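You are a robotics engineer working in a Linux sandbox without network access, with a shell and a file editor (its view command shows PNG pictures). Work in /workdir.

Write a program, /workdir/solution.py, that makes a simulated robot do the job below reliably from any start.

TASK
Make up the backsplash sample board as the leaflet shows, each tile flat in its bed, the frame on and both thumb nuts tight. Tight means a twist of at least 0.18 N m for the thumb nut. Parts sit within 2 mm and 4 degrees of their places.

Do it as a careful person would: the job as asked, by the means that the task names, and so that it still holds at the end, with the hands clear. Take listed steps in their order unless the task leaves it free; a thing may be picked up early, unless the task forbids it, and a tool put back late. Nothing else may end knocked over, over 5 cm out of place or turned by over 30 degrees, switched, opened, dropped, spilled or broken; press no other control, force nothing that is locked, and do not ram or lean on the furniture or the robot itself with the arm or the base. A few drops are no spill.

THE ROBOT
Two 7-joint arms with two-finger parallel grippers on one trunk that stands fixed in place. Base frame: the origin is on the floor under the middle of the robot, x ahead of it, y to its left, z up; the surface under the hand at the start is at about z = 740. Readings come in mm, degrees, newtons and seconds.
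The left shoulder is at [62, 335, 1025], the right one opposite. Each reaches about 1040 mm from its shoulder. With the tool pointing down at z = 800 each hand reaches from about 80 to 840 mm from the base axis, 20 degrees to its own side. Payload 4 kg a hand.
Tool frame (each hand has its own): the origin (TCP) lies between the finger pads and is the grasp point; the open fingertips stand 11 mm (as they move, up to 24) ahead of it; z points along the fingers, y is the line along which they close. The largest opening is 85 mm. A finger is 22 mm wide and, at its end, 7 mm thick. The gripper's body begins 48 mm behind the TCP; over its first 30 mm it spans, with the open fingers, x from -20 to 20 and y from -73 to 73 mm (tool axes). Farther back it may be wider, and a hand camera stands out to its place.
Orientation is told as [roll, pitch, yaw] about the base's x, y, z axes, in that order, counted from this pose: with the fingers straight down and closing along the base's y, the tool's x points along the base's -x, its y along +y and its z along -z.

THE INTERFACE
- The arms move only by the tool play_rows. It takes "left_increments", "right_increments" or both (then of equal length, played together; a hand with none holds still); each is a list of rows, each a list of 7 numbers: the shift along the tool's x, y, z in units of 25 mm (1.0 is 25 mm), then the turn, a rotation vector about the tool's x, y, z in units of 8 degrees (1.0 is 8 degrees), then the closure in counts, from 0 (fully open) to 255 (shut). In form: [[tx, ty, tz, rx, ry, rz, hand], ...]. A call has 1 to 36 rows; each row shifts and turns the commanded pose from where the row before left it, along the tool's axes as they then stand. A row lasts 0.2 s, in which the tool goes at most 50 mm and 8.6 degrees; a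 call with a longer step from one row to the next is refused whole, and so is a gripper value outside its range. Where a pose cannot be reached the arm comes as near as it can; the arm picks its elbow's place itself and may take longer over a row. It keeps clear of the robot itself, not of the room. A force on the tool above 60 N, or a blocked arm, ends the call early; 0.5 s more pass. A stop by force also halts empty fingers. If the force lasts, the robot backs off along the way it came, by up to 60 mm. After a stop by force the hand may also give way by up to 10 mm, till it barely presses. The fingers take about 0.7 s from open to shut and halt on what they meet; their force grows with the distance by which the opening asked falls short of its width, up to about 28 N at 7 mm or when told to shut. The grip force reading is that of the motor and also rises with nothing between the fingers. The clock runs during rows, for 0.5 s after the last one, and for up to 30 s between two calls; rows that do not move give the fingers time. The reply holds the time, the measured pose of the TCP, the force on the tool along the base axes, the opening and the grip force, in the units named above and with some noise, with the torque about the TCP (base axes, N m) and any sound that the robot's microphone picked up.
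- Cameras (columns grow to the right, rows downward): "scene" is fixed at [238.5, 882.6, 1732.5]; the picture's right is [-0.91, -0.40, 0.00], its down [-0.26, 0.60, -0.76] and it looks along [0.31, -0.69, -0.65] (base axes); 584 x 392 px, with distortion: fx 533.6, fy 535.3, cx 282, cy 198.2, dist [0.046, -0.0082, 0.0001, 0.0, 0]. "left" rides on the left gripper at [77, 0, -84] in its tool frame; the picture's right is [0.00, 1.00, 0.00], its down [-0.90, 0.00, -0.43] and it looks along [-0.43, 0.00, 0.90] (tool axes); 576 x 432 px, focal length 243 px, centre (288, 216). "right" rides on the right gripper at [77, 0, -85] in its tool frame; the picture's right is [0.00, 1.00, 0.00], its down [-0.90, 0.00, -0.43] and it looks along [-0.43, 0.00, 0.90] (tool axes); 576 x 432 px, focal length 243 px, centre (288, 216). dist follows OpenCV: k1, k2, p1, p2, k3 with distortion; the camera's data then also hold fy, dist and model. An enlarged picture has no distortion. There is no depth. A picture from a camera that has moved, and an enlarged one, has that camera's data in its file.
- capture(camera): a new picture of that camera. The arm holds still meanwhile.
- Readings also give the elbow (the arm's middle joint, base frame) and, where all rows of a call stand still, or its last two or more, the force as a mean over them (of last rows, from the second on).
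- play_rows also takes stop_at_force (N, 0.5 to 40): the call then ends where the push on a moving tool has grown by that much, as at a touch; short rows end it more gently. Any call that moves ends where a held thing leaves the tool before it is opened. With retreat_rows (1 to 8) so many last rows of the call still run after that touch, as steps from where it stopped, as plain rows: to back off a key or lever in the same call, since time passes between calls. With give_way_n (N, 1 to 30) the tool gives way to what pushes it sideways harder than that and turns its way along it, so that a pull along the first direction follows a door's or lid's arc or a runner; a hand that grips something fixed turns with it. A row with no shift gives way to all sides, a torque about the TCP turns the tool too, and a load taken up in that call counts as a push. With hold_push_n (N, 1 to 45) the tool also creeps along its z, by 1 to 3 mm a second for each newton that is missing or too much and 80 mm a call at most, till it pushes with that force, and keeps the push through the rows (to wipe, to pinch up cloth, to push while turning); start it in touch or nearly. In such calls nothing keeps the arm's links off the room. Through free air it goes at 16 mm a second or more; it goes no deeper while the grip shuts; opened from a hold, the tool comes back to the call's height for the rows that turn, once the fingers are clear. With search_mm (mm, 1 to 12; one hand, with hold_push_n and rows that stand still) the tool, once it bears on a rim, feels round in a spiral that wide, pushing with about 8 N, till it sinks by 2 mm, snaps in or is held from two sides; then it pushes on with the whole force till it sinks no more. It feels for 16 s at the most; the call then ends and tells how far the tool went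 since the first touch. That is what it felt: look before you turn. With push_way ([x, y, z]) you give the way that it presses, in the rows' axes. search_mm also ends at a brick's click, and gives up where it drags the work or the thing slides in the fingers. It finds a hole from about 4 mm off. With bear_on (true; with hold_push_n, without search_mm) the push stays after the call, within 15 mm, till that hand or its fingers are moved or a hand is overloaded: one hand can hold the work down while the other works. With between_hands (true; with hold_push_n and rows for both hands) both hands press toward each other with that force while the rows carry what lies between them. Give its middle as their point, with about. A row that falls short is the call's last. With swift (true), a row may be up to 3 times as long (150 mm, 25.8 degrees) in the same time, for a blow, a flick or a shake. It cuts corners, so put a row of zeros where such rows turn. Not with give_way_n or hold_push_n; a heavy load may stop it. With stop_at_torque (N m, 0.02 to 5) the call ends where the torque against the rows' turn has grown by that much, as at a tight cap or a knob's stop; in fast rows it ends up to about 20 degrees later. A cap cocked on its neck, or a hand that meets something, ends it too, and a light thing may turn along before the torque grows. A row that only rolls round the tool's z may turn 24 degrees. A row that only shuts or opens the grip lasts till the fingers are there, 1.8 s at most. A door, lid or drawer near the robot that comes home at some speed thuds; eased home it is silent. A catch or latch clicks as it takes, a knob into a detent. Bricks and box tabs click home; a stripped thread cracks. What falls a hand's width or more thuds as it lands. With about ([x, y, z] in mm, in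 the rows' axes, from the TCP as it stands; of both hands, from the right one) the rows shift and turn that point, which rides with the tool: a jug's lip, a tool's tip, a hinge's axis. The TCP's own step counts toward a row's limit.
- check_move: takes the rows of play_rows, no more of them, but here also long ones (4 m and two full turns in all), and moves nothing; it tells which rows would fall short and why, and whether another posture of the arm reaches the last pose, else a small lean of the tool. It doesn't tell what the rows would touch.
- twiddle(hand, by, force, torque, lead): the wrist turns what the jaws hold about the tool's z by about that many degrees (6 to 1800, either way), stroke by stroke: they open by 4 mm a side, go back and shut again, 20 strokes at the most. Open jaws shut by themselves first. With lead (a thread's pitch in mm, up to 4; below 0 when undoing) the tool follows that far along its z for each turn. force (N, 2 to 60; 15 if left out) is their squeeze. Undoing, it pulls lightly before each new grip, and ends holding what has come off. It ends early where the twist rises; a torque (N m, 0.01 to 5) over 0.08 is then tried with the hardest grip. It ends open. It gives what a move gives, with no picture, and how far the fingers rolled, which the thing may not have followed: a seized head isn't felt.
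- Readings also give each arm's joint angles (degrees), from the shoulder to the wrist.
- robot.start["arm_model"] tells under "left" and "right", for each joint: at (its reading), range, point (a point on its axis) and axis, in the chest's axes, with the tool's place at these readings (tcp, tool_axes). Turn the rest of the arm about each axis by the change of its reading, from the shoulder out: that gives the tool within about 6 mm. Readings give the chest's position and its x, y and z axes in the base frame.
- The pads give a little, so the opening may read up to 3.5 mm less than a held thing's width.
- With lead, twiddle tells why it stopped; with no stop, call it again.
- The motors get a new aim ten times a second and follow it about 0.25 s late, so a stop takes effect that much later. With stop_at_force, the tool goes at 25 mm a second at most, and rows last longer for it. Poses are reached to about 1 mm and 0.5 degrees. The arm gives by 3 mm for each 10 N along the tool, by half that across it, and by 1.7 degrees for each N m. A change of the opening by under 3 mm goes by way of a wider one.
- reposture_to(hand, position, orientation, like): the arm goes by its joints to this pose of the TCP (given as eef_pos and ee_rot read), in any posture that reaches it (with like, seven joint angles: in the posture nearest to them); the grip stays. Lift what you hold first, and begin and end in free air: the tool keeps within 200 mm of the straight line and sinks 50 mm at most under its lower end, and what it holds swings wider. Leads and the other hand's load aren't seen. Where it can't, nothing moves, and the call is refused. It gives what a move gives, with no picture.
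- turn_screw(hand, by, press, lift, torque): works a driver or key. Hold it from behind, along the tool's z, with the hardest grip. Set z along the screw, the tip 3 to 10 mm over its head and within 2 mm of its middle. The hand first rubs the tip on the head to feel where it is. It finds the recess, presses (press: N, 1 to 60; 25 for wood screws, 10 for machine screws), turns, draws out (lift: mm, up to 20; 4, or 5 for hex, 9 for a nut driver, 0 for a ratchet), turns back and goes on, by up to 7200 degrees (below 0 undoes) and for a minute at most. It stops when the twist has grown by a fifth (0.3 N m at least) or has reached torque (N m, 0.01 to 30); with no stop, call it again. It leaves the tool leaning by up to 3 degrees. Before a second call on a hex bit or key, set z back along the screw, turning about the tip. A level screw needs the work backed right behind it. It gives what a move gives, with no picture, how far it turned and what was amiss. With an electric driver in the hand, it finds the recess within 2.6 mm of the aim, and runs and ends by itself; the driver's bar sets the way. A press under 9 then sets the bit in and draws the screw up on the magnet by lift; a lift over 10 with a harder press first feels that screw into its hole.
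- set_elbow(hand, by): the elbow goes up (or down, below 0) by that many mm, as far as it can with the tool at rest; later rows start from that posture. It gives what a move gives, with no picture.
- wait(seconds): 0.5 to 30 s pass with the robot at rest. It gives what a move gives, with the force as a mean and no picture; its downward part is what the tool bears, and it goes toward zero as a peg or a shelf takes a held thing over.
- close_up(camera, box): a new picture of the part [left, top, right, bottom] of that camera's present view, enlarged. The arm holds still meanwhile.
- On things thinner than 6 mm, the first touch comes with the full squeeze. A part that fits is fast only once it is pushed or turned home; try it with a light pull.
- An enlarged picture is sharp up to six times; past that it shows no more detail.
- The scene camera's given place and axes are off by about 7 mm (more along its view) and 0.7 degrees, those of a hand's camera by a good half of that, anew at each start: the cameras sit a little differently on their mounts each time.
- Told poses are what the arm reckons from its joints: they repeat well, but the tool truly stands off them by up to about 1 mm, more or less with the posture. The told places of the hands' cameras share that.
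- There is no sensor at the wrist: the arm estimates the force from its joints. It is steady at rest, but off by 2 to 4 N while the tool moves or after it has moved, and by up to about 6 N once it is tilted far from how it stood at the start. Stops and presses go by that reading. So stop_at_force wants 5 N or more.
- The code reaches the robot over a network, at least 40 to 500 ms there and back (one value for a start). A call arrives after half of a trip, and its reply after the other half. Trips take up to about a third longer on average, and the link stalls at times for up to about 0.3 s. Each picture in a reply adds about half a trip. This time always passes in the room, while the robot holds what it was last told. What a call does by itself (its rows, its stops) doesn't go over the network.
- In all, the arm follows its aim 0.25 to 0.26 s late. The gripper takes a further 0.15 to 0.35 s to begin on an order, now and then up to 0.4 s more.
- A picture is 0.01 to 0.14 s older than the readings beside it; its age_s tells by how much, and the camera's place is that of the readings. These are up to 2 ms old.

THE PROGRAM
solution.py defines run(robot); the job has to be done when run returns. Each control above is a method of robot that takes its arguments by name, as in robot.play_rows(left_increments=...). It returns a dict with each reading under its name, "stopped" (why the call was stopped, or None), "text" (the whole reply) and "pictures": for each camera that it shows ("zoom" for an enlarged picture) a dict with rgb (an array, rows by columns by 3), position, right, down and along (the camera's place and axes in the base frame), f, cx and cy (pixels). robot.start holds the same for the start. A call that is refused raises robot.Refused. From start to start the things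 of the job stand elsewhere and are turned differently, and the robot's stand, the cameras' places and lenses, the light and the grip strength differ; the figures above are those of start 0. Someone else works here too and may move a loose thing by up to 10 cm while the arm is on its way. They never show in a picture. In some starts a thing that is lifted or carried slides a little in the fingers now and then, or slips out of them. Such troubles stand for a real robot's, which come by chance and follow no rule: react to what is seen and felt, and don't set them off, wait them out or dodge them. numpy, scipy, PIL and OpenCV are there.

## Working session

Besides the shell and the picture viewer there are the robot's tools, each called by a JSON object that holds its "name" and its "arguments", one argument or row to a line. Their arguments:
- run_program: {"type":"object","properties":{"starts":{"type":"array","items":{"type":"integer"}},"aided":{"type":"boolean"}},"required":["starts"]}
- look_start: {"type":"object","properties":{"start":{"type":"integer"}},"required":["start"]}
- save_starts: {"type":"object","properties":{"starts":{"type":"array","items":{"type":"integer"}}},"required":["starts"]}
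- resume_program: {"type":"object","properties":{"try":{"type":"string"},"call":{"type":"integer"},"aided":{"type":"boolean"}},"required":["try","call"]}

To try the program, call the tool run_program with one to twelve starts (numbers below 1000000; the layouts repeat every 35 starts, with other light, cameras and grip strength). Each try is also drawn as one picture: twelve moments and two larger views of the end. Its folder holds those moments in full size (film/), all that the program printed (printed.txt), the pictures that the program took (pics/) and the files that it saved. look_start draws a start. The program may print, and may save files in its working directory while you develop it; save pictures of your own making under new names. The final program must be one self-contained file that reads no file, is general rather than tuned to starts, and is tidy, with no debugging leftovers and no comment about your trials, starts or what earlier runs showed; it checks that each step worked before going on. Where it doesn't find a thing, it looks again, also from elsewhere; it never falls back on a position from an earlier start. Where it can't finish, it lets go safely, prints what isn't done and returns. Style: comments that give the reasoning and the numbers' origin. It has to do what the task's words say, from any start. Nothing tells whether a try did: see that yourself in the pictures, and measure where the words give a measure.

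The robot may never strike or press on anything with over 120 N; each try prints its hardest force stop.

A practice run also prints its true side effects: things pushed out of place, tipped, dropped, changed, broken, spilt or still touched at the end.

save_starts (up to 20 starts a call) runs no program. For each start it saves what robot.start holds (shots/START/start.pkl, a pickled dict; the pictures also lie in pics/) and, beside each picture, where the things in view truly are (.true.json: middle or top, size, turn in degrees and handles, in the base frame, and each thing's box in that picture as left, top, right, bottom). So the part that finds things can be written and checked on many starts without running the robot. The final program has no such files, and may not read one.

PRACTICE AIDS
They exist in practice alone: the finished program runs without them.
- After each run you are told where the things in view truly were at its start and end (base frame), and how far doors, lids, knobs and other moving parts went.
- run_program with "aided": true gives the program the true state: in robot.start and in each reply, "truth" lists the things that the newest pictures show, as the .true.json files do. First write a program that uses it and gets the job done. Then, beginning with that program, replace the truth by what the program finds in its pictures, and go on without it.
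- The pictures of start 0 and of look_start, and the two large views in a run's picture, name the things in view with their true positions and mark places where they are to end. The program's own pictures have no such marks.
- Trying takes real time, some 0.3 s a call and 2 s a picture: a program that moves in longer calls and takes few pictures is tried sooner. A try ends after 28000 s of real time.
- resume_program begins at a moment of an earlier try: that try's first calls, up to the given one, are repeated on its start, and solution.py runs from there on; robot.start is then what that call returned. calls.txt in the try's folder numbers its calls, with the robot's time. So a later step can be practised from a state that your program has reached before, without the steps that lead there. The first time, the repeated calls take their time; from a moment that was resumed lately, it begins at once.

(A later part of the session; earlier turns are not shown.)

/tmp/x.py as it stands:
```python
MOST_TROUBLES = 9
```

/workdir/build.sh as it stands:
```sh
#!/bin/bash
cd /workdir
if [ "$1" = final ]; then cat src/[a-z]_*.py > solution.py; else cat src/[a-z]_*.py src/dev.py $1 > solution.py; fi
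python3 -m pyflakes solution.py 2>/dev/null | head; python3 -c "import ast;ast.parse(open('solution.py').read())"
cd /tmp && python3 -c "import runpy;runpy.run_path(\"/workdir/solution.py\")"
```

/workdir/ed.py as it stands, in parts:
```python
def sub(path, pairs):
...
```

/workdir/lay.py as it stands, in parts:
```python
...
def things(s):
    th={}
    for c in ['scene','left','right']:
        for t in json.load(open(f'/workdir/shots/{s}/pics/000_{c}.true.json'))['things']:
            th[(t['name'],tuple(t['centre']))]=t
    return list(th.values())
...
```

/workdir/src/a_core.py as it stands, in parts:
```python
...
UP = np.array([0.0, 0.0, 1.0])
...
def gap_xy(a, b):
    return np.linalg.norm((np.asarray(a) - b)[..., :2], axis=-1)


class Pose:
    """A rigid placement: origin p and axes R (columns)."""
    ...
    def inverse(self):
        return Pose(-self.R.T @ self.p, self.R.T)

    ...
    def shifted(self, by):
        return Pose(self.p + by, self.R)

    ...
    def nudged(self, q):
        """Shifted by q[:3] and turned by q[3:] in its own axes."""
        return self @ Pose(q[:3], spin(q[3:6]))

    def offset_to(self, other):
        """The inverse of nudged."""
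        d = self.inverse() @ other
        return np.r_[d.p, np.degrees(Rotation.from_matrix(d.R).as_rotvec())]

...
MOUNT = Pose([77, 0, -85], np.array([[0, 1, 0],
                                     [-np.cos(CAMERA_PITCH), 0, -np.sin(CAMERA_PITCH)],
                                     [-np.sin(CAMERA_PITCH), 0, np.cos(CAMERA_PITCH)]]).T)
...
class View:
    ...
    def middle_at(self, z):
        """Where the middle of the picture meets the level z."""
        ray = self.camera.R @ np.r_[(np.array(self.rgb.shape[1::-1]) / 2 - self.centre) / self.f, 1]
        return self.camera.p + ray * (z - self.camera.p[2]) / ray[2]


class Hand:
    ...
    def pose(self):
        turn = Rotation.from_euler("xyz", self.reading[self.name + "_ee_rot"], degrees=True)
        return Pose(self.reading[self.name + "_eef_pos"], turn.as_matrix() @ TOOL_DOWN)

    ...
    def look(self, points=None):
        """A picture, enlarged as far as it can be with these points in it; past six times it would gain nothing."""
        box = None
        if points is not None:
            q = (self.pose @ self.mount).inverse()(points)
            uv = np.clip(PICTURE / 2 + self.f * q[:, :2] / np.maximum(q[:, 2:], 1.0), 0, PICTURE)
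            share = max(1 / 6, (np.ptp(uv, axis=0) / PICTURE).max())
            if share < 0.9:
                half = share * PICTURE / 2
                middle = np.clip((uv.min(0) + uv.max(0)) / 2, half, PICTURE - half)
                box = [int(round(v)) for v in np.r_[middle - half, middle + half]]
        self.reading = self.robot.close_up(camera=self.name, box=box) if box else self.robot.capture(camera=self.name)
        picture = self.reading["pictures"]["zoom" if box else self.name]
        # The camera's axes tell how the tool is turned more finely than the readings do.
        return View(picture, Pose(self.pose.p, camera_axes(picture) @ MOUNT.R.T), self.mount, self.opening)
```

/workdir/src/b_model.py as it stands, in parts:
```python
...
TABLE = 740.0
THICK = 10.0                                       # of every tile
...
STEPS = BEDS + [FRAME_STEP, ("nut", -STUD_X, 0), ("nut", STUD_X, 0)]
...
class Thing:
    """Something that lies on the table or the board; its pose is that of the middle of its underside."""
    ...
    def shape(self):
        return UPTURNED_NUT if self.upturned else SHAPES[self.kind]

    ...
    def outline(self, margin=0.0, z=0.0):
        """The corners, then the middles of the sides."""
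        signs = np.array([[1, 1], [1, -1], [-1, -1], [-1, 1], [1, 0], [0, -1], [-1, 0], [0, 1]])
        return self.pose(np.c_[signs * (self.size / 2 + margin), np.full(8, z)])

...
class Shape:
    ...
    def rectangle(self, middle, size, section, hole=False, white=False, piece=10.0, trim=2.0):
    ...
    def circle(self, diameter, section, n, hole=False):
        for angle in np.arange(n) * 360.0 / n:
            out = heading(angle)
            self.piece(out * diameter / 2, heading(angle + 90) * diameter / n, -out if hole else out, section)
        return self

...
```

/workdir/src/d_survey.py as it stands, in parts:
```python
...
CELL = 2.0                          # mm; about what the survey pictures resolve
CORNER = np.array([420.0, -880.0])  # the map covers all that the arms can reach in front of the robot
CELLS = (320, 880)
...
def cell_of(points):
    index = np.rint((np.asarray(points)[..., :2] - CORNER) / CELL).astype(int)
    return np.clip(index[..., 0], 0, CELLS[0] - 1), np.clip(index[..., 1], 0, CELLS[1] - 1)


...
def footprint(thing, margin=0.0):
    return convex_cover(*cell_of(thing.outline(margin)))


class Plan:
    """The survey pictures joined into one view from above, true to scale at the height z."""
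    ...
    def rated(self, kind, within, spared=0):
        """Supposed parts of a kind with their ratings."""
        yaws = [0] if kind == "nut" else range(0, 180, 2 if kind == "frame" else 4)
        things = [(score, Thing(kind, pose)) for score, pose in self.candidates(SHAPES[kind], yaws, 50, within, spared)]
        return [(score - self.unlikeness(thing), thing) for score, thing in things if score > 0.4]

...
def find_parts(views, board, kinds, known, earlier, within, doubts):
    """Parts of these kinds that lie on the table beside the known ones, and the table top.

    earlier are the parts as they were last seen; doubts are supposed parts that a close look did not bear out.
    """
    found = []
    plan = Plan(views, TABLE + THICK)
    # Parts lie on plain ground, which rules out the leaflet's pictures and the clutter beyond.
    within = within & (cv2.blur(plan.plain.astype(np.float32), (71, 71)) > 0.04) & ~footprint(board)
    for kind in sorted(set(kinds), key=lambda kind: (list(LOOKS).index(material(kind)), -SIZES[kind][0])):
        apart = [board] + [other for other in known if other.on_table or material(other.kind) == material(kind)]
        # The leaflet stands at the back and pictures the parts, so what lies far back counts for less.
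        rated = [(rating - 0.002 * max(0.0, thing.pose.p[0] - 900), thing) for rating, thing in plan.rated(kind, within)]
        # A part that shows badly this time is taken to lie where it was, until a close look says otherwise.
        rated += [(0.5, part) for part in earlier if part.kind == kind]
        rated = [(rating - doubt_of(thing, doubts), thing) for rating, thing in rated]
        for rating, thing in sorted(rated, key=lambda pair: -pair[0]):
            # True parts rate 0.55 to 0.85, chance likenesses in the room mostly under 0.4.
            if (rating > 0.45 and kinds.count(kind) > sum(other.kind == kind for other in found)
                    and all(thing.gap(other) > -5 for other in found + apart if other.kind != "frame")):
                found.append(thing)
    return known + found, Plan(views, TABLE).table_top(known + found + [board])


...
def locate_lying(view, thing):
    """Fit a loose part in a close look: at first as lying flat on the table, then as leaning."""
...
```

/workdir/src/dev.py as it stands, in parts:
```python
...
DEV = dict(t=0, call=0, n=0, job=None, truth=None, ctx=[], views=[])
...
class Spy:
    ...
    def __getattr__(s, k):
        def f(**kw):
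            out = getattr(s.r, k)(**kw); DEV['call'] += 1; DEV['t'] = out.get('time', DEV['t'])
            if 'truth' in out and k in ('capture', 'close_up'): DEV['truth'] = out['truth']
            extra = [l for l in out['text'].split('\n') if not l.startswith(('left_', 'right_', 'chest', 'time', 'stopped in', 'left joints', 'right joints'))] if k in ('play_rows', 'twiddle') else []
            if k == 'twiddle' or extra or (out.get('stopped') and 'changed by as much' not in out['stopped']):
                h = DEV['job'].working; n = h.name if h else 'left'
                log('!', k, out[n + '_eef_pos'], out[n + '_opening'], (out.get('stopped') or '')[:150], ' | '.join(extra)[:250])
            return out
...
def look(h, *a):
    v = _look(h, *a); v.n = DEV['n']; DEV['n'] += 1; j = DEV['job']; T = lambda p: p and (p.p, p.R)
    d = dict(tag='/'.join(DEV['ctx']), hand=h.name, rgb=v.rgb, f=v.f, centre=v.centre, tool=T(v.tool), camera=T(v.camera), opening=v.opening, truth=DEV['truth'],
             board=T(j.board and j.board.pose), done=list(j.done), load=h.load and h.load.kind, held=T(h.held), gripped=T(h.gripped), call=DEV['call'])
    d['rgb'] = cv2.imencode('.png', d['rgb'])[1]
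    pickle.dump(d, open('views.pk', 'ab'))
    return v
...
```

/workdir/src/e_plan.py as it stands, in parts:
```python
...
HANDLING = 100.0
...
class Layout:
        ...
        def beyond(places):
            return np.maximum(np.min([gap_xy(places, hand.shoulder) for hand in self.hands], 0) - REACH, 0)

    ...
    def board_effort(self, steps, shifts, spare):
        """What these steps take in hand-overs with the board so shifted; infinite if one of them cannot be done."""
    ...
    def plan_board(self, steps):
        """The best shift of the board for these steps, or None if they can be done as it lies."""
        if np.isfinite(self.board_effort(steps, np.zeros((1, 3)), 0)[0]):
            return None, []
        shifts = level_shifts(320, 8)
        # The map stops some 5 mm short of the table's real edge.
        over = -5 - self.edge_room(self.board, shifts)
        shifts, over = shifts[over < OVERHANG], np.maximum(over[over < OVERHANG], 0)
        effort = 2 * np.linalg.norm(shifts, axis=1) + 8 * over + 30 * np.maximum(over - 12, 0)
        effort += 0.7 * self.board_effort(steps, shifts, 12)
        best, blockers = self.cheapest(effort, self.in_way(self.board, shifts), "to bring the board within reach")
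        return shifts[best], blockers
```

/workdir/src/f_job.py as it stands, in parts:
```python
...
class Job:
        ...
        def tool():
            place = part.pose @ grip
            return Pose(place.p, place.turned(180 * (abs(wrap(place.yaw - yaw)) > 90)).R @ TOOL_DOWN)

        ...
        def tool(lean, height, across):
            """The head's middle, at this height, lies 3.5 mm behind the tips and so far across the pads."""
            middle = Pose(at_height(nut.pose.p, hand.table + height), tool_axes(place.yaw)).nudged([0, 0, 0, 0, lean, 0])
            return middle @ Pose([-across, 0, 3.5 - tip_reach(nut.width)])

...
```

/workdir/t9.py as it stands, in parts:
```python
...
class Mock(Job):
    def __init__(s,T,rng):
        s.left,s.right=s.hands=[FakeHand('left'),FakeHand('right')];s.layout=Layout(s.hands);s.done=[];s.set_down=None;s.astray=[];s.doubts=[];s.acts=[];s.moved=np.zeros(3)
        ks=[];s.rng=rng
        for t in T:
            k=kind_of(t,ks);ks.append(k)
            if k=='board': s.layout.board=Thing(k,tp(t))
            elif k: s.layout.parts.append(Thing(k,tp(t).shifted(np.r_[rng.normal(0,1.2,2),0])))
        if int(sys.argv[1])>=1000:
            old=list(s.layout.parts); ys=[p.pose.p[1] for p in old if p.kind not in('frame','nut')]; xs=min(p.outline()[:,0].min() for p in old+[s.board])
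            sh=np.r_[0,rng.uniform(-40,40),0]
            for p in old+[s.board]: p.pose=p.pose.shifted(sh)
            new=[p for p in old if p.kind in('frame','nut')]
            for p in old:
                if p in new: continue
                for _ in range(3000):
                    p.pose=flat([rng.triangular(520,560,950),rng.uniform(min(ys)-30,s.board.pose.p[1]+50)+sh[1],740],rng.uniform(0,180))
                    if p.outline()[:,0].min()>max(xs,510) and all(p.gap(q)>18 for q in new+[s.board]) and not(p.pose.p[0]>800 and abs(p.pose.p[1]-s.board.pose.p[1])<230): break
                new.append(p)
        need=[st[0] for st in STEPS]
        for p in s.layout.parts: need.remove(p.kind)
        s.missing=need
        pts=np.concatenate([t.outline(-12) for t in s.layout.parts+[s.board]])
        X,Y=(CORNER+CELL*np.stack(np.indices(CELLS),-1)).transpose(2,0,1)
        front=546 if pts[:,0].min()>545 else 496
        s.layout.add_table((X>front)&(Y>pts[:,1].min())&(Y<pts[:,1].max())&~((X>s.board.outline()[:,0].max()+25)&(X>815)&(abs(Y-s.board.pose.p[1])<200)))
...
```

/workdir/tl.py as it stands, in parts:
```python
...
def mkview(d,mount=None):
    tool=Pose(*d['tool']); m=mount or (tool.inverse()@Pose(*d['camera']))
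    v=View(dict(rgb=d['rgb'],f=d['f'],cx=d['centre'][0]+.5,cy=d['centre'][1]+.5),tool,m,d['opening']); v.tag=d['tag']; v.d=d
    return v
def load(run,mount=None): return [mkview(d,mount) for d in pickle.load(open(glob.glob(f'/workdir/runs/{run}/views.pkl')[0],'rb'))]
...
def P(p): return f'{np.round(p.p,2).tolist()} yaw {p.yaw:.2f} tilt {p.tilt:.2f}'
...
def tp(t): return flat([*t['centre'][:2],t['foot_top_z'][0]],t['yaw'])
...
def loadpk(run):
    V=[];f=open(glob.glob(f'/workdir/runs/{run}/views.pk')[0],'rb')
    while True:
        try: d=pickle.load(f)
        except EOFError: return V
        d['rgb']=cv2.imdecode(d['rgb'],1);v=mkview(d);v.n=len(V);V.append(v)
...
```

```bash
cd /workdir; sleep 100; wc -l /tmp/t9_?.txt; grep -h "TROUBLE\|LOOP" /tmp/t9_?.txt | cut -c1-150; grep -ho "^[0-9]* .*o[2-9][0-9] " /tmp/t9_?.txt | cut -c1-150; grep -h "^14 \|^26 " /tmp/t9_?.txt; grep -n "> transfer\|> slide\|> pull\|TROUBLE" runs/016_start14/log.txt | cut -c1-160 | head -20; cat lay.py
```

```text
   35 /tmp/t9_1.txt
   35 /tmp/t9_2.txt
   35 /tmp/t9_3.txt
   35 /tmp/t9_4.txt
   35 /tmp/t9_5.txt
   35 /tmp/t9_6.txt
  210 total
14 eeeeTROUBLE the parts are in each other's way 0 4.6s
14 eeeeeeeeeTROUBLE the parts are in each other's way 0 13.7s
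14 eeTROUBLE the parts are in each other's way 0 2.9s
15 eB[-88, 0]o-23 eTROUBLE the parts are in each other's way 88 3.1s
14 eeTROUBLE the parts are in each other's way 0 3.0s
14 eeTROUBLE the parts are in each other's way 0 2.8s
26 B[-40, 8]o31 
21 B[-16, -16]o-3 RRd(sl170)RRRRRRRd(tr98)RLB[-24, -144]o23 
26 B[-40, 8]o33 
5 B[-72, -48]o25 
22 eeB[-32, -128]o-1 RRRd(tr71)d(sh210)RRRed(lo103)RRRd(tr200)RLB[-16, -160]o21 
26 B[-40, 8]o41 
26 B[-40, 8]o23 
21 B[-16, -16]o5 RRd(sl170)RRRRRRRd(tr98)RLB[-16, -152]o23 
26 B[-40, 8]o31 
26 B[-40, 8]o25 
14 eeeeTROUBLE the parts are in each other's way 0 4.6s
26 B[-40, 8]o31 Rd(tr141)RRd(sh240)RRRRRd(tr28)Rd(tr187)RLhRL 41 1.4s
14 eeeeeeeeeTROUBLE the parts are in each other's way 0 13.7s
26 B[-40, 8]o33 Rd(tr141)RRd(sh226)RRRRRd(tr22)Rd(tr190)RLhRL 41 1.4s
14 eeTROUBLE the parts are in each other's way 0 2.9s
26 B[-40, 8]o41 Rd(tr128)RRd(sh219)RRRRRd(tr22)Rd(tr187)RLhRL 41 1.3s
14 eeTROUBLE the parts are in each other's way 0 3.0s
26 B[-40, 8]o23 Red(tr153)RRd(sh240)RRRRRd(tr22)Rd(tr187)RLhRL 41 1.7s
14 eeTROUBLE the parts are in each other's way 0 2.8s
26 B[-40, 8]o31 Rd(tr136)RRd(sh219)RRRRRd(tr22)Rd(tr184)RLhRL 41 1.5s
14 eeeeeed(tr133)B[-8, -168]o-9 RRRRRRRLd(tr20)Rd(tr100)RLB[-16, -104]o7 hRhR 273 6.9s
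26 B[-40, 8]o25 Rd(tr141)RRd(sh248)RRRRRd(tr22)Rd(tr184)RLhRL 41 1.4s
6:[31 77s] > pull_board [-32.0, 24.0, 0.0]
31:[94 190s]   TROUBLE the right arm cannot reach its goal
36:[98 196s]  TROUBLE the right arm cannot reach its goal
41:[102 201s]  TROUBLE the right arm cannot reach its goal
46:[106 206s]  TROUBLE the right arm cannot reach its goal
51:[110 212s]  TROUBLE the right arm cannot reach its goal
56:[114 217s]  TROUBLE the right arm cannot reach its goal
61:[118 222s]  TROUBLE the right arm cannot reach its goal
66:[122 227s]  TROUBLE the right arm cannot reach its goal
71:[126 231s]  TROUBLE the right arm cannot reach its goal
76:[130 236s]  TROUBLE the right arm cannot reach its goal
import json,pickle,numpy as np,cv2,sys
def things(s):
    th={}
    for c in ['scene','left','right']:
        for t in json.load(open(f'/workdir/shots/{s}/pics/000_{c}.true.json'))['things']:
            th[(t['name'],tuple(t['centre']))]=t
    return list(th.values())
if __name__=='__main__':
  ims=[]
  for s in range(int(sys.argv[1]),int(sys.argv[2])):
    k=0.34
    im=np.full((int(680*k),int(1500*k),3),255,np.uint8)
    def uv(x,y): return (int((750-y)*k*16),int((1100-x)*k*16))
    for sy in (335,-335): cv2.circle(im,uv(62,sy),int(722*k*16),(200,200,255),1,cv2.LINE_AA,4)
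    for t in things(s):
        l,w=t['size'][:2];a=np.radians(t['yaw']);c=np.array(t['centre'][:2])
        R=np.array([[np.cos(a),-np.sin(a)],[np.sin(a),np.cos(a)]])
        p=[c+R@[i*l/2,j*w/2] for i,j in((1,1),(1,-1),(-1,-1),(-1,1))]
        n=t['name'];col=(0,0,0) if 'board' in n else (0,100,160) if 'frame' in n else (0,160,200) if 'nut' in n else (200,0,0) if 'strip' in n or 'trav' in n else (0,160,0)
        cv2.polylines(im,[np.array([uv(*q) for q in p])],True,col,1,cv2.LINE_AA,4)
        if 'board' in n: cv2.line(im,uv(*p[1]),uv(*p[2]),(0,0,255),2,cv2.LINE_AA,4)
    cv2.putText(im,str(s),(3,14),0,.5,(0,0,0));cv2.rectangle(im,(0,0),im.shape[1::-1],(0,0,0))
    ims.append(im)
  while len(ims)%3: ims.append(ims[0]*0)
  cv2.imwrite('pics/lay.png',np.vstack([np.hstack(ims[i:i+3]) for i in range(0,len(ims),3)]))
```

```bash
cd /workdir; cat > /tmp/v.py <<'E'
import sys; sys.path.insert(0,'/workdir')
import lay,numpy as np,cv2
ims=[]
for s in (14,26,21,5,22,15):
    k=0.5
    im=np.full((int(600*k),int(1300*k),3),255,np.uint8)
    def uv(x,y): return (int((650-y)*k*16),int((1030-x)*k*16))
    for sy in (335,-335): cv2.circle(im,uv(62,sy),int(705*k*16),(200,200,255),1,cv2.LINE_AA,4)
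    for x in (490,540): cv2.line(im,uv(x,650),uv(x,-650),(200,200,200),1,cv2.LINE_AA,4)
    for t in lay.things(s):
        l,w=t['size'][:2];a=np.radians(t['yaw']);c=np.array(t['centre'][:2])
        R=np.array([[np.cos(a),-np.sin(a)],[np.sin(a),np.cos(a)]])
        p=[c+R@[i*l/2,j*w/2] for i,j in((1,1),(1,-1),(-1,-1),(-1,1))]
        n=t['name'];col=(0,0,0) if 'board' in n else (0,100,160) if 'frame' in n else (0,160,200) if 'nut' in n else (200,0,0) if 'strip' in n or 'trav' in n else (0,160,0)
        cv2.polylines(im,[np.array([uv(*q) for q in p])],True,col,1,cv2.LINE_AA,4)
        if 'board' in n: print(s,t['centre'],t['yaw'])
    cv2.putText(im,str(s),(3,14),0,.5,(0,0,0));cv2.rectangle(im,(0,0),im.shape[1::-1],(0,0,0))
    ims.append(im)
cv2.imwrite('/workdir/pics/lay.png',np.vstack([np.hstack(ims[i:i+2]) for i in range(0,len(ims),2)]))
E
python3 /tmp/v.py
```

```text
14 [646.0, 34.0, 762.0] -174.0
26 [658.0, -178.0, 762.0] 91.0
21 [667.0, -112.0, 762.0] 12.0
5 [688.0, 28.0, 762.0] -1.0
22 [677.0, 24.0, 762.0] 6.0
15 [709.0, 38.0, 762.0] -93.0
```

View /workdir/pics/lay.png

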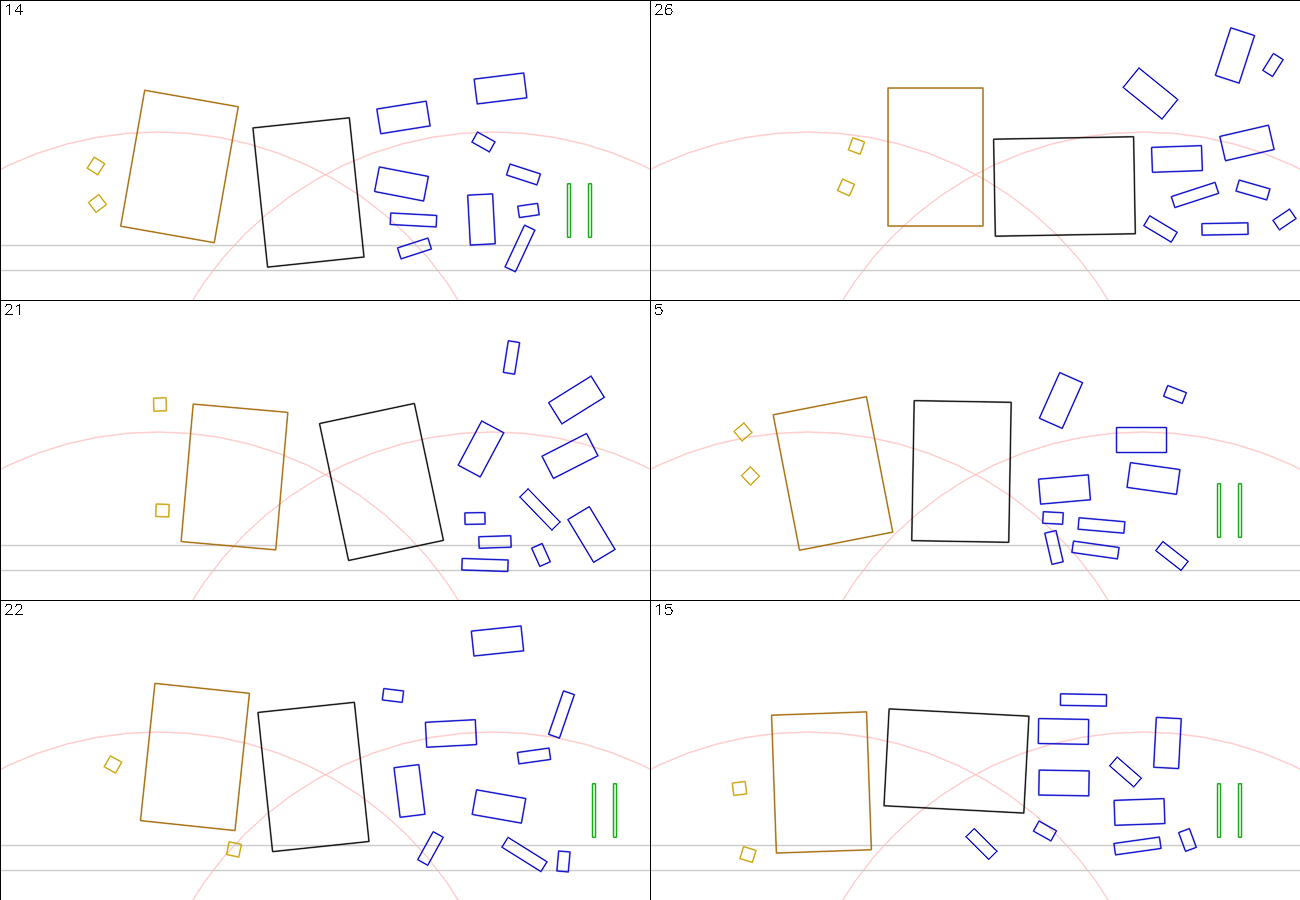

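```bash
cd /workdir; cat > t25.py <<'E'
# first surveys of saved runs: parts found vs truth, table front
from tl import *
import lay
for run in sys.argv[1:]:
    s=int(run.split('start')[1]); V=[]
    f=open(f'runs/{run}/views.pk','rb')
    while len(V)<12:
        d=pickle.load(f); d['rgb']=cv2.imdecode(d['rgb'],1); V.append(d)
    M={d['hand']:Pose(*d['tool']).inverse()@Pose(*d['camera']) for d in V[11:]}
    views=[mkview(d) for d in V[:5]]
    T={}
    for d in V[:5]:
        for t in d['truth'] or []: T[t['name'],tuple(np.round(t['centre']))]=t
    T=list(T.values()); b=[t for t in T if 'board' in t['name']][0]
    board=Thing('board',tp(b)); kinds=[st[0] for st in STEPS]
    parts,top=find_parts(views,board,kinds,[],[],True,[])
    bad=[(p.kind,p.pose.p[:2].round()) for p in parts if min(gap_xy(t['centre'],p.pose.p) for t in T if abs(t['size'][0]-p.size[0])<3)>9]
    j=cell_of(board.pose.p)[1]; xs=[CORNER[0]+CELL*np.flatnonzero(top[:,k]).min() for k in(j-60,j,j+60) if top[:,k].any()]
    print(run,len(parts),'bad',bad,'front',xs,'board near',board.outline()[:,0].min().round())
E
python3 t25.py $(ls runs | grep "^01[56]_")
```

```text
015_start15 13 bad [] front [np.float64(492.0), np.float64(492.0), np.float64(492.0)] board near 605.0
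015_start2 13 bad [] front [np.float64(486.0), np.float64(488.0), np.float64(494.0)] board near 600.0
015_start20 13 bad [('travertine', array([882., 306.])), ('long black', array([654., -88.])), ('nut', array([536., 258.]))] front [np.float64(490.0), np.float64(490.0), np.float64(496.0)] board near 588.0
015_start21 13 bad [] front [np.float64(494.0), np.float64(494.0), np.float64(488.0)] board near 510.0
015_start26 13 bad [] front [np.float64(544.0), np.float64(542.0), np.float64(544.0)] board near 559.0
015_start8 13 bad [] front [np.float64(488.0), np.float64(488.0), np.float64(488.0)] board near 624.0
016_start14 13 bad [] front [np.float64(494.0), np.float64(490.0), np.float64(492.0)] board near 497.0
016_start19 13 bad [('slate', array([ 556., -420.]))] front [np.float64(490.0), np.float64(498.0), np.float64(492.0)] board near 517.0
016_start20 13 bad [('travertine', array([884., 306.]))] front [np.float64(490.0), np.float64(490.0), np.float64(496.0)] board near 588.0
016_start21 13 bad [] front [np.float64(494.0), np.float64(494.0), np.float64(488.0)] board near 510.0
016_start22 13 bad [] front [np.float64(494.0), np.float64(492.0), np.float64(492.0)] board near 528.0
016_start26 13 bad [] front [np.float64(544.0), np.float64(542.0), np.float64(544.0)] board near 559.0
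016_start27 13 bad [] front [np.float64(492.0), np.float64(492.0), np.float64(494.0)] board near 522.0
016_start5 13 bad [] front [np.float64(490.0), np.float64(490.0), np.float64(488.0)] board near 546.0
016_start6 13 bad [] front [np.float64(490.0), np.float64(496.0), np.float64(496.0)] board near 520.0
016_start8 13 bad [] front [np.float64(488.0), np.float64(488.0), np.float64(488.0)] board near 624.0
```

```bash
cd /workdir; sed -i "s/bad=\[(p.kind,p.pose.p\[:2\].round()) for/bad=[(p.kind,p.pose.p[:2].round(),round(min(gap_xy(t['centre'],p.pose.p) for t in T if abs(t['size'][0]-p.size[0])<3))) for/" t25.py; python3 t25.py 015_start20 016_start20 016_start19; grep -h "found" runs/01[56]_start20/log.txt | head -1; grep -h "found" runs/016_start20/log.txt | head -2; python3 -c "
import lay
for t in lay.things(20): print(t['name'],t['centre'],t['yaw'])"
```

```text
015_start20 13 bad [('travertine', array([882., 306.]), 408), ('long black', array([654., -88.]), 11), ('nut', array([536., 258.]), 10)] front [np.float64(490.0), np.float64(490.0), np.float64(496.0)] board near 588.0
016_start20 13 bad [('travertine', array([884., 306.]), 408)] front [np.float64(490.0), np.float64(490.0), np.float64(496.0)] board near 588.0
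016_start19 13 bad [('slate', array([ 556., -420.]), 9)] front [np.float64(490.0), np.float64(498.0), np.float64(492.0)] board near 517.0
[32 76s] found board@[684, 119, 740]/-90 frame@[646, 424, 741]/0 travertine@[880, -284, 740]/136 travertine@[892, -104, 740]/40 travertine@[664, -226, 740]/88 travertine@[758, -124, 740]/72 long amber@[538, -176, 740]/92 medium amber@[532, 4, 740]/40 long black@[652, -100, 740]/40 short black@[534, 98, 740]/12 marble@[526, -290, 740]/100 nut@[534, 250, 736]/0 nut@[546, 570, 736]/0 slate@[588, -294, 740]/40
[31 75s] found board@[684, 119, 740]/-90 frame@[644, 422, 741]/0 travertine@[894, -104, 740]/40 travertine@[882, -282, 740]/136 travertine@[664, -226, 740]/88 travertine@[758, -124, 740]/72 long amber@[538, -176, 740]/92 medium amber@[532, 4, 740]/40 long black@[652, -100, 740]/40 short black@[534, 98, 740]/12 marble@[526, -290, 740]/96 nut@[534, 248, 736]/0 nut@[544, 570, 736]/0 slate@[588, -292, 740]/44
[83 170s]  found board@[656, 142, 740]/-90 frame@[644, 422, 741]/0 travertine@[882, -284, 740]/136 travertine@[894, -104, 740]/40 travertine@[758, -124, 740]/72 travertine@[666, -226, 740]/88 long amber@[538, -176, 740]/92 medium amber@[532, -40, 740]/32 long black@[654, -100, 740]/36 short black@[522, 100, 740]/4 marble@[526, -290, 740]/100 nut@[534, 248, 736]/0 nut@[546, 570, 736]/0 slate@[588, -294, 740]/44
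sample board [685.0, 119.0, 762.0] -90.0
travertine tile [894.0, -102.0, 745.0] -141.0
travertine tile [665.0, -225.0, 745.0] -92.0
medium slate strip [588.0, -291.0, 745.0] 43.0
short glass strip [532.0, 100.0, 745.0] -166.0
long glass strip [538.0, -174.0, 745.0] -87.0
short marble strip [526.0, -289.0, 745.0] 99.0
long glass strip [654.0, -99.0, 745.0] -144.0
medium glass strip [531.0, 5.0, 745.0] 41.0
travertine tile [758.0, -122.0, 745.0] -106.0
travertine tile [882.0, -282.0, 745.0] 138.0
sample frame [645.0, 423.0, 744.0] 1.0
thumb nut [534.0, 248.0, 747.0] 140.0
thumb nut [545.0, 570.0, 747.0] -163.0
model end wall [610.0, -387.0, 780.0] 0.0
model partition [610.0, -429.0, 780.0] 0.0
```

```bash
cd /workdir; cat > /tmp/r.py <<'E'
import sys; sys.path.insert(0,'/workdir')
from tl import *
V=loadpk('016_start20')[:5]
plan=Plan(V,TABLE+THICK); share=cv2.blur(plan.plain.astype(np.float32),(71,71))
for r,t in sorted(plan.rated('travertine',share>.04),key=lambda p:-p[0])[:8]: print(round(r,2),P(t.pose),round(float(share[cell_of(t.pose.p)]),2))
im=plan.rgb.astype(np.uint8)[:,:,::-1].copy(); im[plan.plain]=im[plan.plain]*[1,.8,.8]
cv2.imwrite('/workdir/pics/s.png',cv2.resize(im[::-1,::-1],None,fx=1.5,fy=1.5))
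E
python3 /tmp/r.py
```

```text
0.8 [882.0, -284.0, 740.0] yaw 136.00 tilt 0.00 0.53
0.77 [662.0, -226.0, 740.0] yaw 88.00 tilt 0.00 0.46
0.72 [892.0, -98.0, 740.0] yaw 40.00 tilt 0.00 0.47
0.57 [740.0, 180.0, 740.0] yaw 88.00 tilt 0.00 0.11
0.52 [742.0, 76.0, 740.0] yaw 88.00 tilt 0.00 0.12
0.52 [884.0, 306.0, 740.0] yaw 96.00 tilt 0.00 0.11
0.5 [632.0, 180.0, 740.0] yaw 92.00 tilt 0.00 0.07
0.49 [756.0, -118.0, 740.0] yaw 72.00 tilt 0.00 0.44
```

View /workdir/pics/s.png

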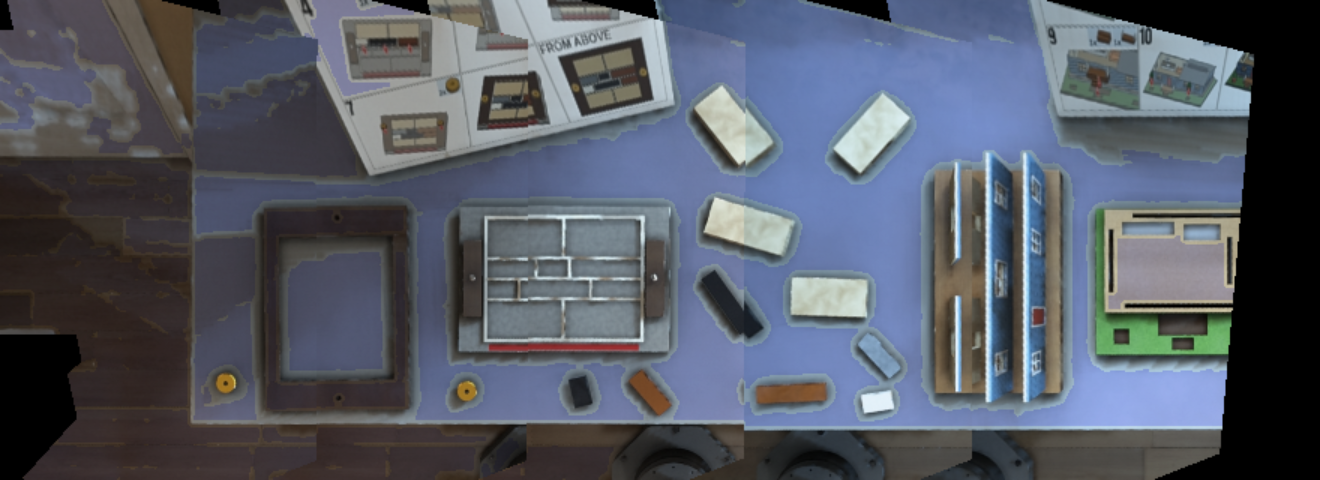

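```bash
cd /workdir; cat > /tmp/e2.py <<'E'
import sys; sys.path.insert(0,'/workdir')
from ed import sub
sub('src/d_survey.py',[
('''    # Parts lie on plain ground, which rules out the leaflet's pictures and the clutter beyond.
    within = within & (cv2.blur(plan.plain.astype(np.float32), (71, 71)) > 0.04) & ~footprint(board)
''','''    # Parts lie on plain ground, which tells against the leaflet's pictures and the clutter beyond; so does lying far back.
    ground = cv2.blur(plan.plain.astype(np.float32), (71, 71))
    unlikely = 0.4 * np.maximum(0.25 - ground, 0) + 0.002 * np.maximum(CORNER[0] + CELL * np.indices(CELLS)[0] - 900, 0)
    within = within & (ground > 0.04) & ~footprint(board)
'''),
('''        # The leaflet stands at the back and pictures the parts, so what lies far back counts for less.
        rated = [(rating - 0.002 * max(0.0, thing.pose.p[0] - 900), thing) for rating, thing in plan.rated(kind, within)]
''','''        rated = [(rating - unlikely[cell_of(thing.pose.p)], thing) for rating, thing in plan.rated(kind, within)]
'''),
])
sub('src/e_plan.py',[
('''        effort = 2 * np.linalg.norm(shifts, axis=1) + 8 * over + 30 * np.maximum(over - 12, 0)
        effort += 0.7 * self.board_effort(steps, shifts, 12)
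''','''        effort = 2 * np.linalg.norm(shifts, axis=1) + 6 * over + 12 * np.maximum(over - 15, 0)
        # With little reach to spare, a pull that ends a few millimetres off has to be repeated.
        effort += 0.7 * np.minimum(self.board_effort(steps, shifts, 12), self.board_effort(steps, shifts, 4) + HANDLING)
'''),
])
sub('t9.py',[('front=546 if pts[:,0].min()>545 else 496','front=542 if pts[:,0].min()>545 else 492')])
E
python3 /tmp/e2.py; for s in 1 2; do (python3 t9.py $s > /tmp/t9_$s.txt; python3 t9.py 1$s > /tmp/t9_1$s.txt) & done; wait;  cat /tmp/t9_1.txt | cut -c1-140; grep -h "TROUBLE\|LOOP" /tmp/t9_{1,2,11,12}.txt | cut -c1-150; grep -ho "^[0-9]* .*o[2-9][0-9] " /tmp/t9_{1,2,11,12}.txt | cut -c1-150
```

```text
0 RRRRRRRRd(tr30)Rd(tr150)RLLd(nu143)hR 0 0.3s
1 eB[-48, 0]o-25 RRd(sl76)RRRRRRd(tr10)Rd(tr170)RLLhR 48 0.8s
2 eB[-64, 0]o-53 Rd(tr40)RRRRRRRd(tr170)Rd(tr201)RLLhR 64 0.7s
3 eeB[-120, 0]o7 ehLRhLRRRLd(me157)RRRLLL 120 1.7s
4 B[-32, 0]o-13 ehLRhLd(sh63)RRd(ma30)RRd(me153)RRd(tr160)RLLL 32 0.7s
5 B[-72, 24]o15 RhLRRhLd(ma95)RRLRd(tr98)RLB[0, 136]o21 Ld(nu36)L 175 0.6s
6 B[-40, -24]o15 RRd(sl81)Rd(sh70)RRRRRRd(tr102)RLB[0, -80]o15 LhR 111 0.6s
7 B[-64, -8]o-1 eehLRRRRd(ma20)RRRRd(tr114)RLL- 64 0.9s
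8 eB[-40, 0]o-71 LLLed(sh85)hLLhLLed(me155)LLd(tr45)hLLLL 40 1.6s
9 B[-64, 0]o7 ehLRRd(sh110)RRRRRd(tr54)Rd(tr41)RLLL 64 0.8s
10 eB[-96, 0]o-1 ehLRRRRRRLRRLLL 96 1.2s
11 eB[-80, -8]o3 ed(me51)hLRRd(sh80)LRRLRd(tr20)Rd(tr92)RLLd(nu50)L 80 1.5s
12 eeB[-80, -8]o-3 eehLRRLRRRRd(tr60)Rd(tr76)RLLL 80 2.2s
13 eB[-88, -16]o-9 RRRRRRRRd(tr41)Rd(tr82)RLLhR 89 0.9s
14 B[-24, 8]o15 RRhLRRhLRLd(tr67)hLd(tr100)RLB[0, 160]o19 LL 170 0.7s
15 eB[-88, 0]o-37 eehLRhLRRhLd(tr70)d(lo94)RRRRLLL 88 1.6s
16 B[-32, 8]o-17 RRRRRRRRRd(tr140)RLLd(nu42)hR 33 0.5s
17 B[-32, 0]o-53 hLhLhLd(tr54)d(sh184)LLhLhLLhLd(tr36)RLLL 32 1.0s
18 eB[-88, 8]o3 eehLRRRRRRRd(tr60)Rd(tr70)RLLL 88 1.4s
19 B[-40, -24]o15 RhLRd(sh100)RhLd(ma60)RRLRd(tr50)RLB[0, 112]o15 LL 97 0.7s
20 eB[-24, 16]o-63 hLd(tr40)hLhLLLhLhLLd(tr184)hLd(tr143)RLLL 29 1.4s
21 B[-16, -16]o-13 RRd(sl170)RRRRRRRd(tr95)RLB[-24, -104]o7 hRd(nu76)hR 126 0.6s
22 eB[-48, -80]o7 RRRd(tr63)d(sh122)RRRed(lo67)RRRd(tr200)RLB[-8, -128]o11 RhR 215 1.0s
23 eB[-80, -8]o13 eehLRRd(sh149)RRRRRd(tr58)Rd(tr90)RLLL 80 1.4s
24 eB[-80, -32]o1 RRRd(sh73)RRLd(lo211)RRRd(tr100)RLLL 86 1.0s
25 eeB[-88, -24]o-11 RRRRRRRRd(tr40)Rd(tr133)RLLhR 91 1.2s
26 B[-32, 8]o19 Rd(tr143)RRd(sh240)RRRRRd(tr28)Rd(tr187)RLhRL 33 0.5s
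27 B[-24, 8]o-11 hLRLd(sh175)LLhLhLLd(tr114)Ld(tr219)LLeB[-24, 56]o21 LL 80 0.8s
28 eB[-24, 0]o-31 RRRRRRRRd(tr92)Rd(tr110)RLLd(nu136)hR 24 0.8s
29 eB[-80, 0]o5 ehLRRLRRd(lo50)RRd(tr20)Rd(tr160)RLLL 80 1.2s
30 eeB[-56, -16]o-29 Rd(tr40)RRRRRRRd(tr150)Rd(tr72)RLLhR 58 1.2s
31 eB[-56, 24]o-63 ehLhLLLLhLhLLd(tr158)Ld(tr120)RL[-25]Ld(nu89)L 61 1.5s
32 B[-8, 16]o-59 hLhLhLLLhLd(lo204)LLd(tr60)hLd(tr42)RLLL 18 0.9s
33 B[-80, 8]o1 ehLRhLd(sh144)RRRLRd(tr140)Rd(tr40)RLLL 80 0.9s
34 eeB[-96, 24]o9 Rd(tr157)RRRRRRRd(tr136)Rd(tr126)RLLd(nu36)hR 99 0.9s
5 B[-72, 24]o15 RhLRRhLd(ma95)RRLRd(tr98)RLB[0, 136]o21 
27 B[-24, 8]o-11 hLRLd(sh175)LLhLhLLd(tr114)Ld(tr219)LLeB[-24, 56]o21 
26 B[-32, 8]o21 
5 B[-72, 24]o27 
14 B[-24, 8]o25 
22 eB[-48, -80]o13 RRRd(tr45)d(sh117)RRRed(lo94)RRRd(tr200)RLB[-8, -128]o21 
```

```bash
cd /workdir; cat > t26.py <<'E'
from tl import *
rng=np.random.default_rng(0)
for run in sys.argv[1:]:
    V=loadpk(run); out=[]
    for v in V:
        if not v.tag.endswith(('pick','slide')) or v.f<500: continue
        m=v.middle_at(747); T=[t for t in v.d['truth'] or [] if 'nut' in t['name'] and gap_xy(t['centre'],m)<16]
        if not T: continue
        t=T[0]; n=Thing('nut',tp(t).shifted(np.r_[rng.normal(0,2,2),0]))
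        a=locate_lying(v,n); n.upturned=True; b=locate_lying(v,n)
        out.append(f"v{v.n} {a.support:.2f}/{a.count} {b.support:.2f}/{b.count}{' UP' if b.support>a.support+.05 else ''} t{a.pose.tilt:.0f},{b.pose.tilt:.0f}")
    print(run,' | '.join(out),flush=True)
E
(python3 t26.py $(ls runs | grep "^015_\|^014") > /tmp/a.txt &  python3 t26.py $(ls runs | grep "^016_") > /tmp/b.txt; wait); cat /tmp/a.txt /tmp/b.txt
```

```text
014_start0 v95 1.00/36 0.44/23 t0,0 | v103 1.00/36 0.46/24 t0,2 | v110 0.00/0 0.00/0 t0,0 | v116 0.00/0 0.00/0 t0,0 | v122 0.00/0 0.00/0 t0,0
014_start8 
015_start15 
015_start2 v123 1.00/36 0.46/24 t0,13 | v130 1.00/36 0.42/22 t0,0 | v138 1.00/36 0.50/26 t0,2 | v139 1.00/36 0.52/27 t0,13
015_start20 v13 0.97/35 0.48/25 t0,0 | v21 0.97/35 0.42/22 t0,0
015_start21 
015_start26 v115 1.00/36 0.48/25 t0,13 | v116 0.97/35 0.48/25 t0,0 | v121 1.00/36 0.44/23 t0,0
015_start8 
016_start14 
016_start19 v120 0.92/33 0.52/27 t0,0
016_start20 v138 1.00/36 0.44/23 t0,0 | v143 1.00/36 0.48/25 t0,0
016_start21 v111 0.94/34 0.48/25 t0,0 | v112 0.86/31 0.60/31 t0,15 | v118 0.83/30 0.63/33 t1,11 | v119 0.83/30 0.60/31 t0,11 | v120 0.94/34 0.50/26 t0,0 | v121 0.89/32 0.50/26 t0,0
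016_start22 v120 0.92/33 0.52/27 t0,0 | v125 0.92/33 0.46/24 t0,0 | v132 0.92/33 0.48/25 t0,0 | v140 0.72/26 1.00/52 UP t0,0 | v154 0.89/32 0.46/24 t0,0
016_start26 v95 1.00/36 0.50/26 t0,13 | v96 1.00/36 0.48/25 t0,14 | v101 1.00/36 0.44/23 t0,0
016_start27 v101 0.83/30 0.46/24 t0,0 | v108 0.83/30 0.48/25 t0,0 | v113 0.92/33 0.48/25 t0,0
016_start5 v120 1.00/36 0.56/29 t0,0 | v125 0.83/30 0.65/34 t0,12 | v126 0.78/28 0.67/35 t0,11 | v127 1.00/36 0.52/27 t0,0
016_start6 v97 0.97/35 0.50/26 t0,0 | v108 1.00/36 0.46/24 t0,22 | v109 0.97/35 0.54/28 t0,0
016_start8 
```

```bash
cd /workdir; cat > mkresume.py <<'E'
# writes /tmp/x.py: dev add-on that resumes RUN at CALL with the board, the done steps and the mounts as they were
from tl import *
run,call=sys.argv[1],int(sys.argv[2]); V=loadpk(run); s=int(run.split('start')[1])
last=[v for v in V if v.d['call']<=call][-1]
M={v.d['hand']:MOUNT.offset_to(v.tool.inverse()@v.camera).tolist() for v in V}
F={v.d['hand']:v.f for v in V if v.f<300}
open('/tmp/x.py','w').write(f'''
MOST_TROUBLES = 6
_init = Job.__init__
def init(self, robot):
    s = dict(robot.start); s['arm_model'] = {{n: dict(point=[None, [62, 335 * k, 0]]) for n, k in (('left', 1), ('right', -1))}}
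    s['pictures'] = {{n: dict(f=f) for n, f in {F}.items()}}; robot.start = s
    _init(self, robot); self.done = STEPS[:{len(last.d['done'])}]
    self.layout.board = Thing('board', Pose({last.d['board'][0].tolist()}, {last.d['board'][1].tolist()}))
    for h in self.hands: h.mount = MOUNT.nudged(np.array({M}[h.name]))
Job.__init__ = init
''')
E
python3 mkresume.py 016_start22 278; ./build.sh /tmp/x.py; sed -n 275,282p runs/016_start22/calls.txt
```

```text
275 564.0 s play_rows
276 564.4 s close_up
277 567.6 s play_rows
278 568.0 s close_up
279 575.6 s play_rows
280 579.4 s reposture_to
281 583.2 s play_rows
282 583.6 s close_up
```

{"name": "resume_program", "arguments": {
  "try": "016_start22",
  "call": 692,
  "aided": true
}}

```text
start 22: the program ran to its end; ended at 1576 s after 4 calls; force stops 0; side effects: none; picture: runs/017_start22/film.png
truly, at the start (base frame, mm): sample board middle [677.0, 24.0, 762.0], turned 6.0 degrees; travertine tile middle [764.0, -251.0, 745.0], turned -87.0 degrees; travertine tile middle [618.0, -347.0, 745.0], turned -100.0 degrees; medium slate strip middle [534.0, -210.0, 745.0], turned 151.0 degrees; short glass strip middle [840.0, -135.0, 745.0], turned 83.0 degrees; long glass strip middle [522.0, -398.0, 745.0], turned 58.0 degrees; short marble strip middle [508.0, -476.0, 745.0], turned -5.0 degrees; long glass strip middle [802.0, -472.0, 745.0], turned -19.0 degrees; medium glass strip middle [719.0, -417.0, 745.0], turned -82.0 degrees; travertine tile middle [649.0, -168.0, 745.0], turned -173.0 degrees; travertine tile middle [949.0, -344.0, 745.0], turned 96.0 degrees; sample frame middle [717.0, 261.0, 744.0], turned -6.0 degrees; thumb nut middle [702.0, 425.0, 747.0], turned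 -119.0 degrees; thumb nut middle [532.0, 183.0, 747.0], turned -12.0 degrees; model end wall middle [610.0, -537.0, 780.0], turned 0.0 degrees; model partition middle [610.0, -579.0, 780.0], turned 0.0 degrees
truly, at the end (base frame, mm): sample board middle [607.0, -140.0, 762.0], turned 8.0 degrees; travertine tile middle [562.0, -200.0, 759.0], turned 8.0 degrees; travertine tile middle [650.0, -78.0, 759.0], turned -172.0 degrees; medium slate strip middle [535.0, -136.0, 759.0], turned -172.0 degrees; short glass strip middle [591.0, -128.0, 759.0], turned 8.0 degrees; long glass strip middle [660.0, -118.0, 759.0], turned 8.0 degrees; short marble strip middle [528.0, -164.0, 759.0], turned 8.0 degrees; long glass strip middle [597.0, -154.0, 759.0], turned 8.0 degrees; medium glass strip middle [678.0, -143.0, 759.0], turned 8.0 degrees; travertine tile middle [548.0, -93.0, 759.0], turned -172.0 degrees; travertine tile middle [666.0, -185.0, 759.0], turned -172.0 degrees; sample frame middle [606.0, -141.0, 769.0], turned 8.0 degrees; thumb nut middle [591.0, 102.0, 747.0], turned 107.0 degrees; thumb nut middle [486.0, -157.0, 780.0], turned -17.0 degrees; model end wall middle [610.0, -537.0, 780.0], turned 0.0 degrees; model partition middle [610.0, -579.0, 780.0], turned 0.0 degrees
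CRASH ution.py", line 312, in look
    return View(picture, Pose(self.pose.p, camera_axes(picture) @ MOUNT.R.T), self.mount, self.opening)
                              ^^^^^^^^^
  File "solution.py", line 189, in pose
    turn = Rotation.from_euler("xyz", self.reading[self.name + "_ee_rot"], degrees=True)
                                      ~~~~~~~~~~~~^^^^^^^^^^^^^^^^^^^^^^^
KeyError: 'left_ee_rot'
```

```bash
cd /workdir; cat > /tmp/e3.py <<'E'
import sys; sys.path.insert(0,'/workdir')
from ed import sub
sub('src/a_core.py',[
('''        self.reading = self.robot.close_up(camera=self.name, box=box) if box else self.robot.capture(camera=self.name)
        picture = self.reading["pictures"]["zoom" if box else self.name]
''','''        reply = self.robot.close_up(camera=self.name, box=box) if box else self.robot.capture(camera=self.name)
        picture = reply["pictures"]["zoom" if box else self.name]
'''),])
sub('src/dev.py',[("            extra = [l","            if k in ('capture', 'close_up'): DEV['campos'] = list(out['pictures'].values())[0]['position']\n            extra = [l"),
("gripped=T(h.gripped), call=DEV['call'])","gripped=T(h.gripped), call=DEV['call'], told=v.tool.inverse()(DEV['campos']))")])
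E
python3 /tmp/e3.py; ./build.sh /tmp/x.py; grep -n "1562\|156[0-9]\.\|157[0-9]\." runs/016_start22/calls.txt
```

```text
690:690 1561.8 s play_rows
691:691 1563.5 s play_rows
692:692 1565.6 s play_rows
693:693 1569.8 s play_rows
694:694 1570.8 s play_rows
695:695 1572.3 s reposture_to
696:696 1576.2 s play_rows
697:697 1576.6 s close_up
```

```bash
cd /workdir; python3 mkresume.py 016_start22 692; ./build.sh /tmp/x.py; cut -c1-200 /tmp/x.py
```

```text
MOST_TROUBLES = 6
_init = Job.__init__
def init(self, robot):
    s = dict(robot.start); s['arm_model'] = {n: dict(point=[None, [62, 335 * k, 0]]) for n, k in (('left', 1), ('right', -1))}
    s['pictures'] = {n: dict(f=f) for n, f in {'left': 242.6, 'right': 242.6}.items()}; robot.start = s
    _init(self, robot); self.done = STEPS[:12]
    self.layout.board = Thing('board', Pose([606.0, -140.0, 740.0], [[0.9907139339014541, -0.13596286689204967, 0.0], [0.13596286689204967, 0.9907139339014541, 0.0], [0.0, 0.0, 1.0]]))
    for h in self.hands: h.mount = MOUNT.nudged(np.array({'left': [3.6162919977120964, 0.5320736249292608, 5.426662725905828, 0.5479281113368198, 0.0486336753615931, 0.16116395818115622], 'right': [5.
Job.__init__ = init
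```

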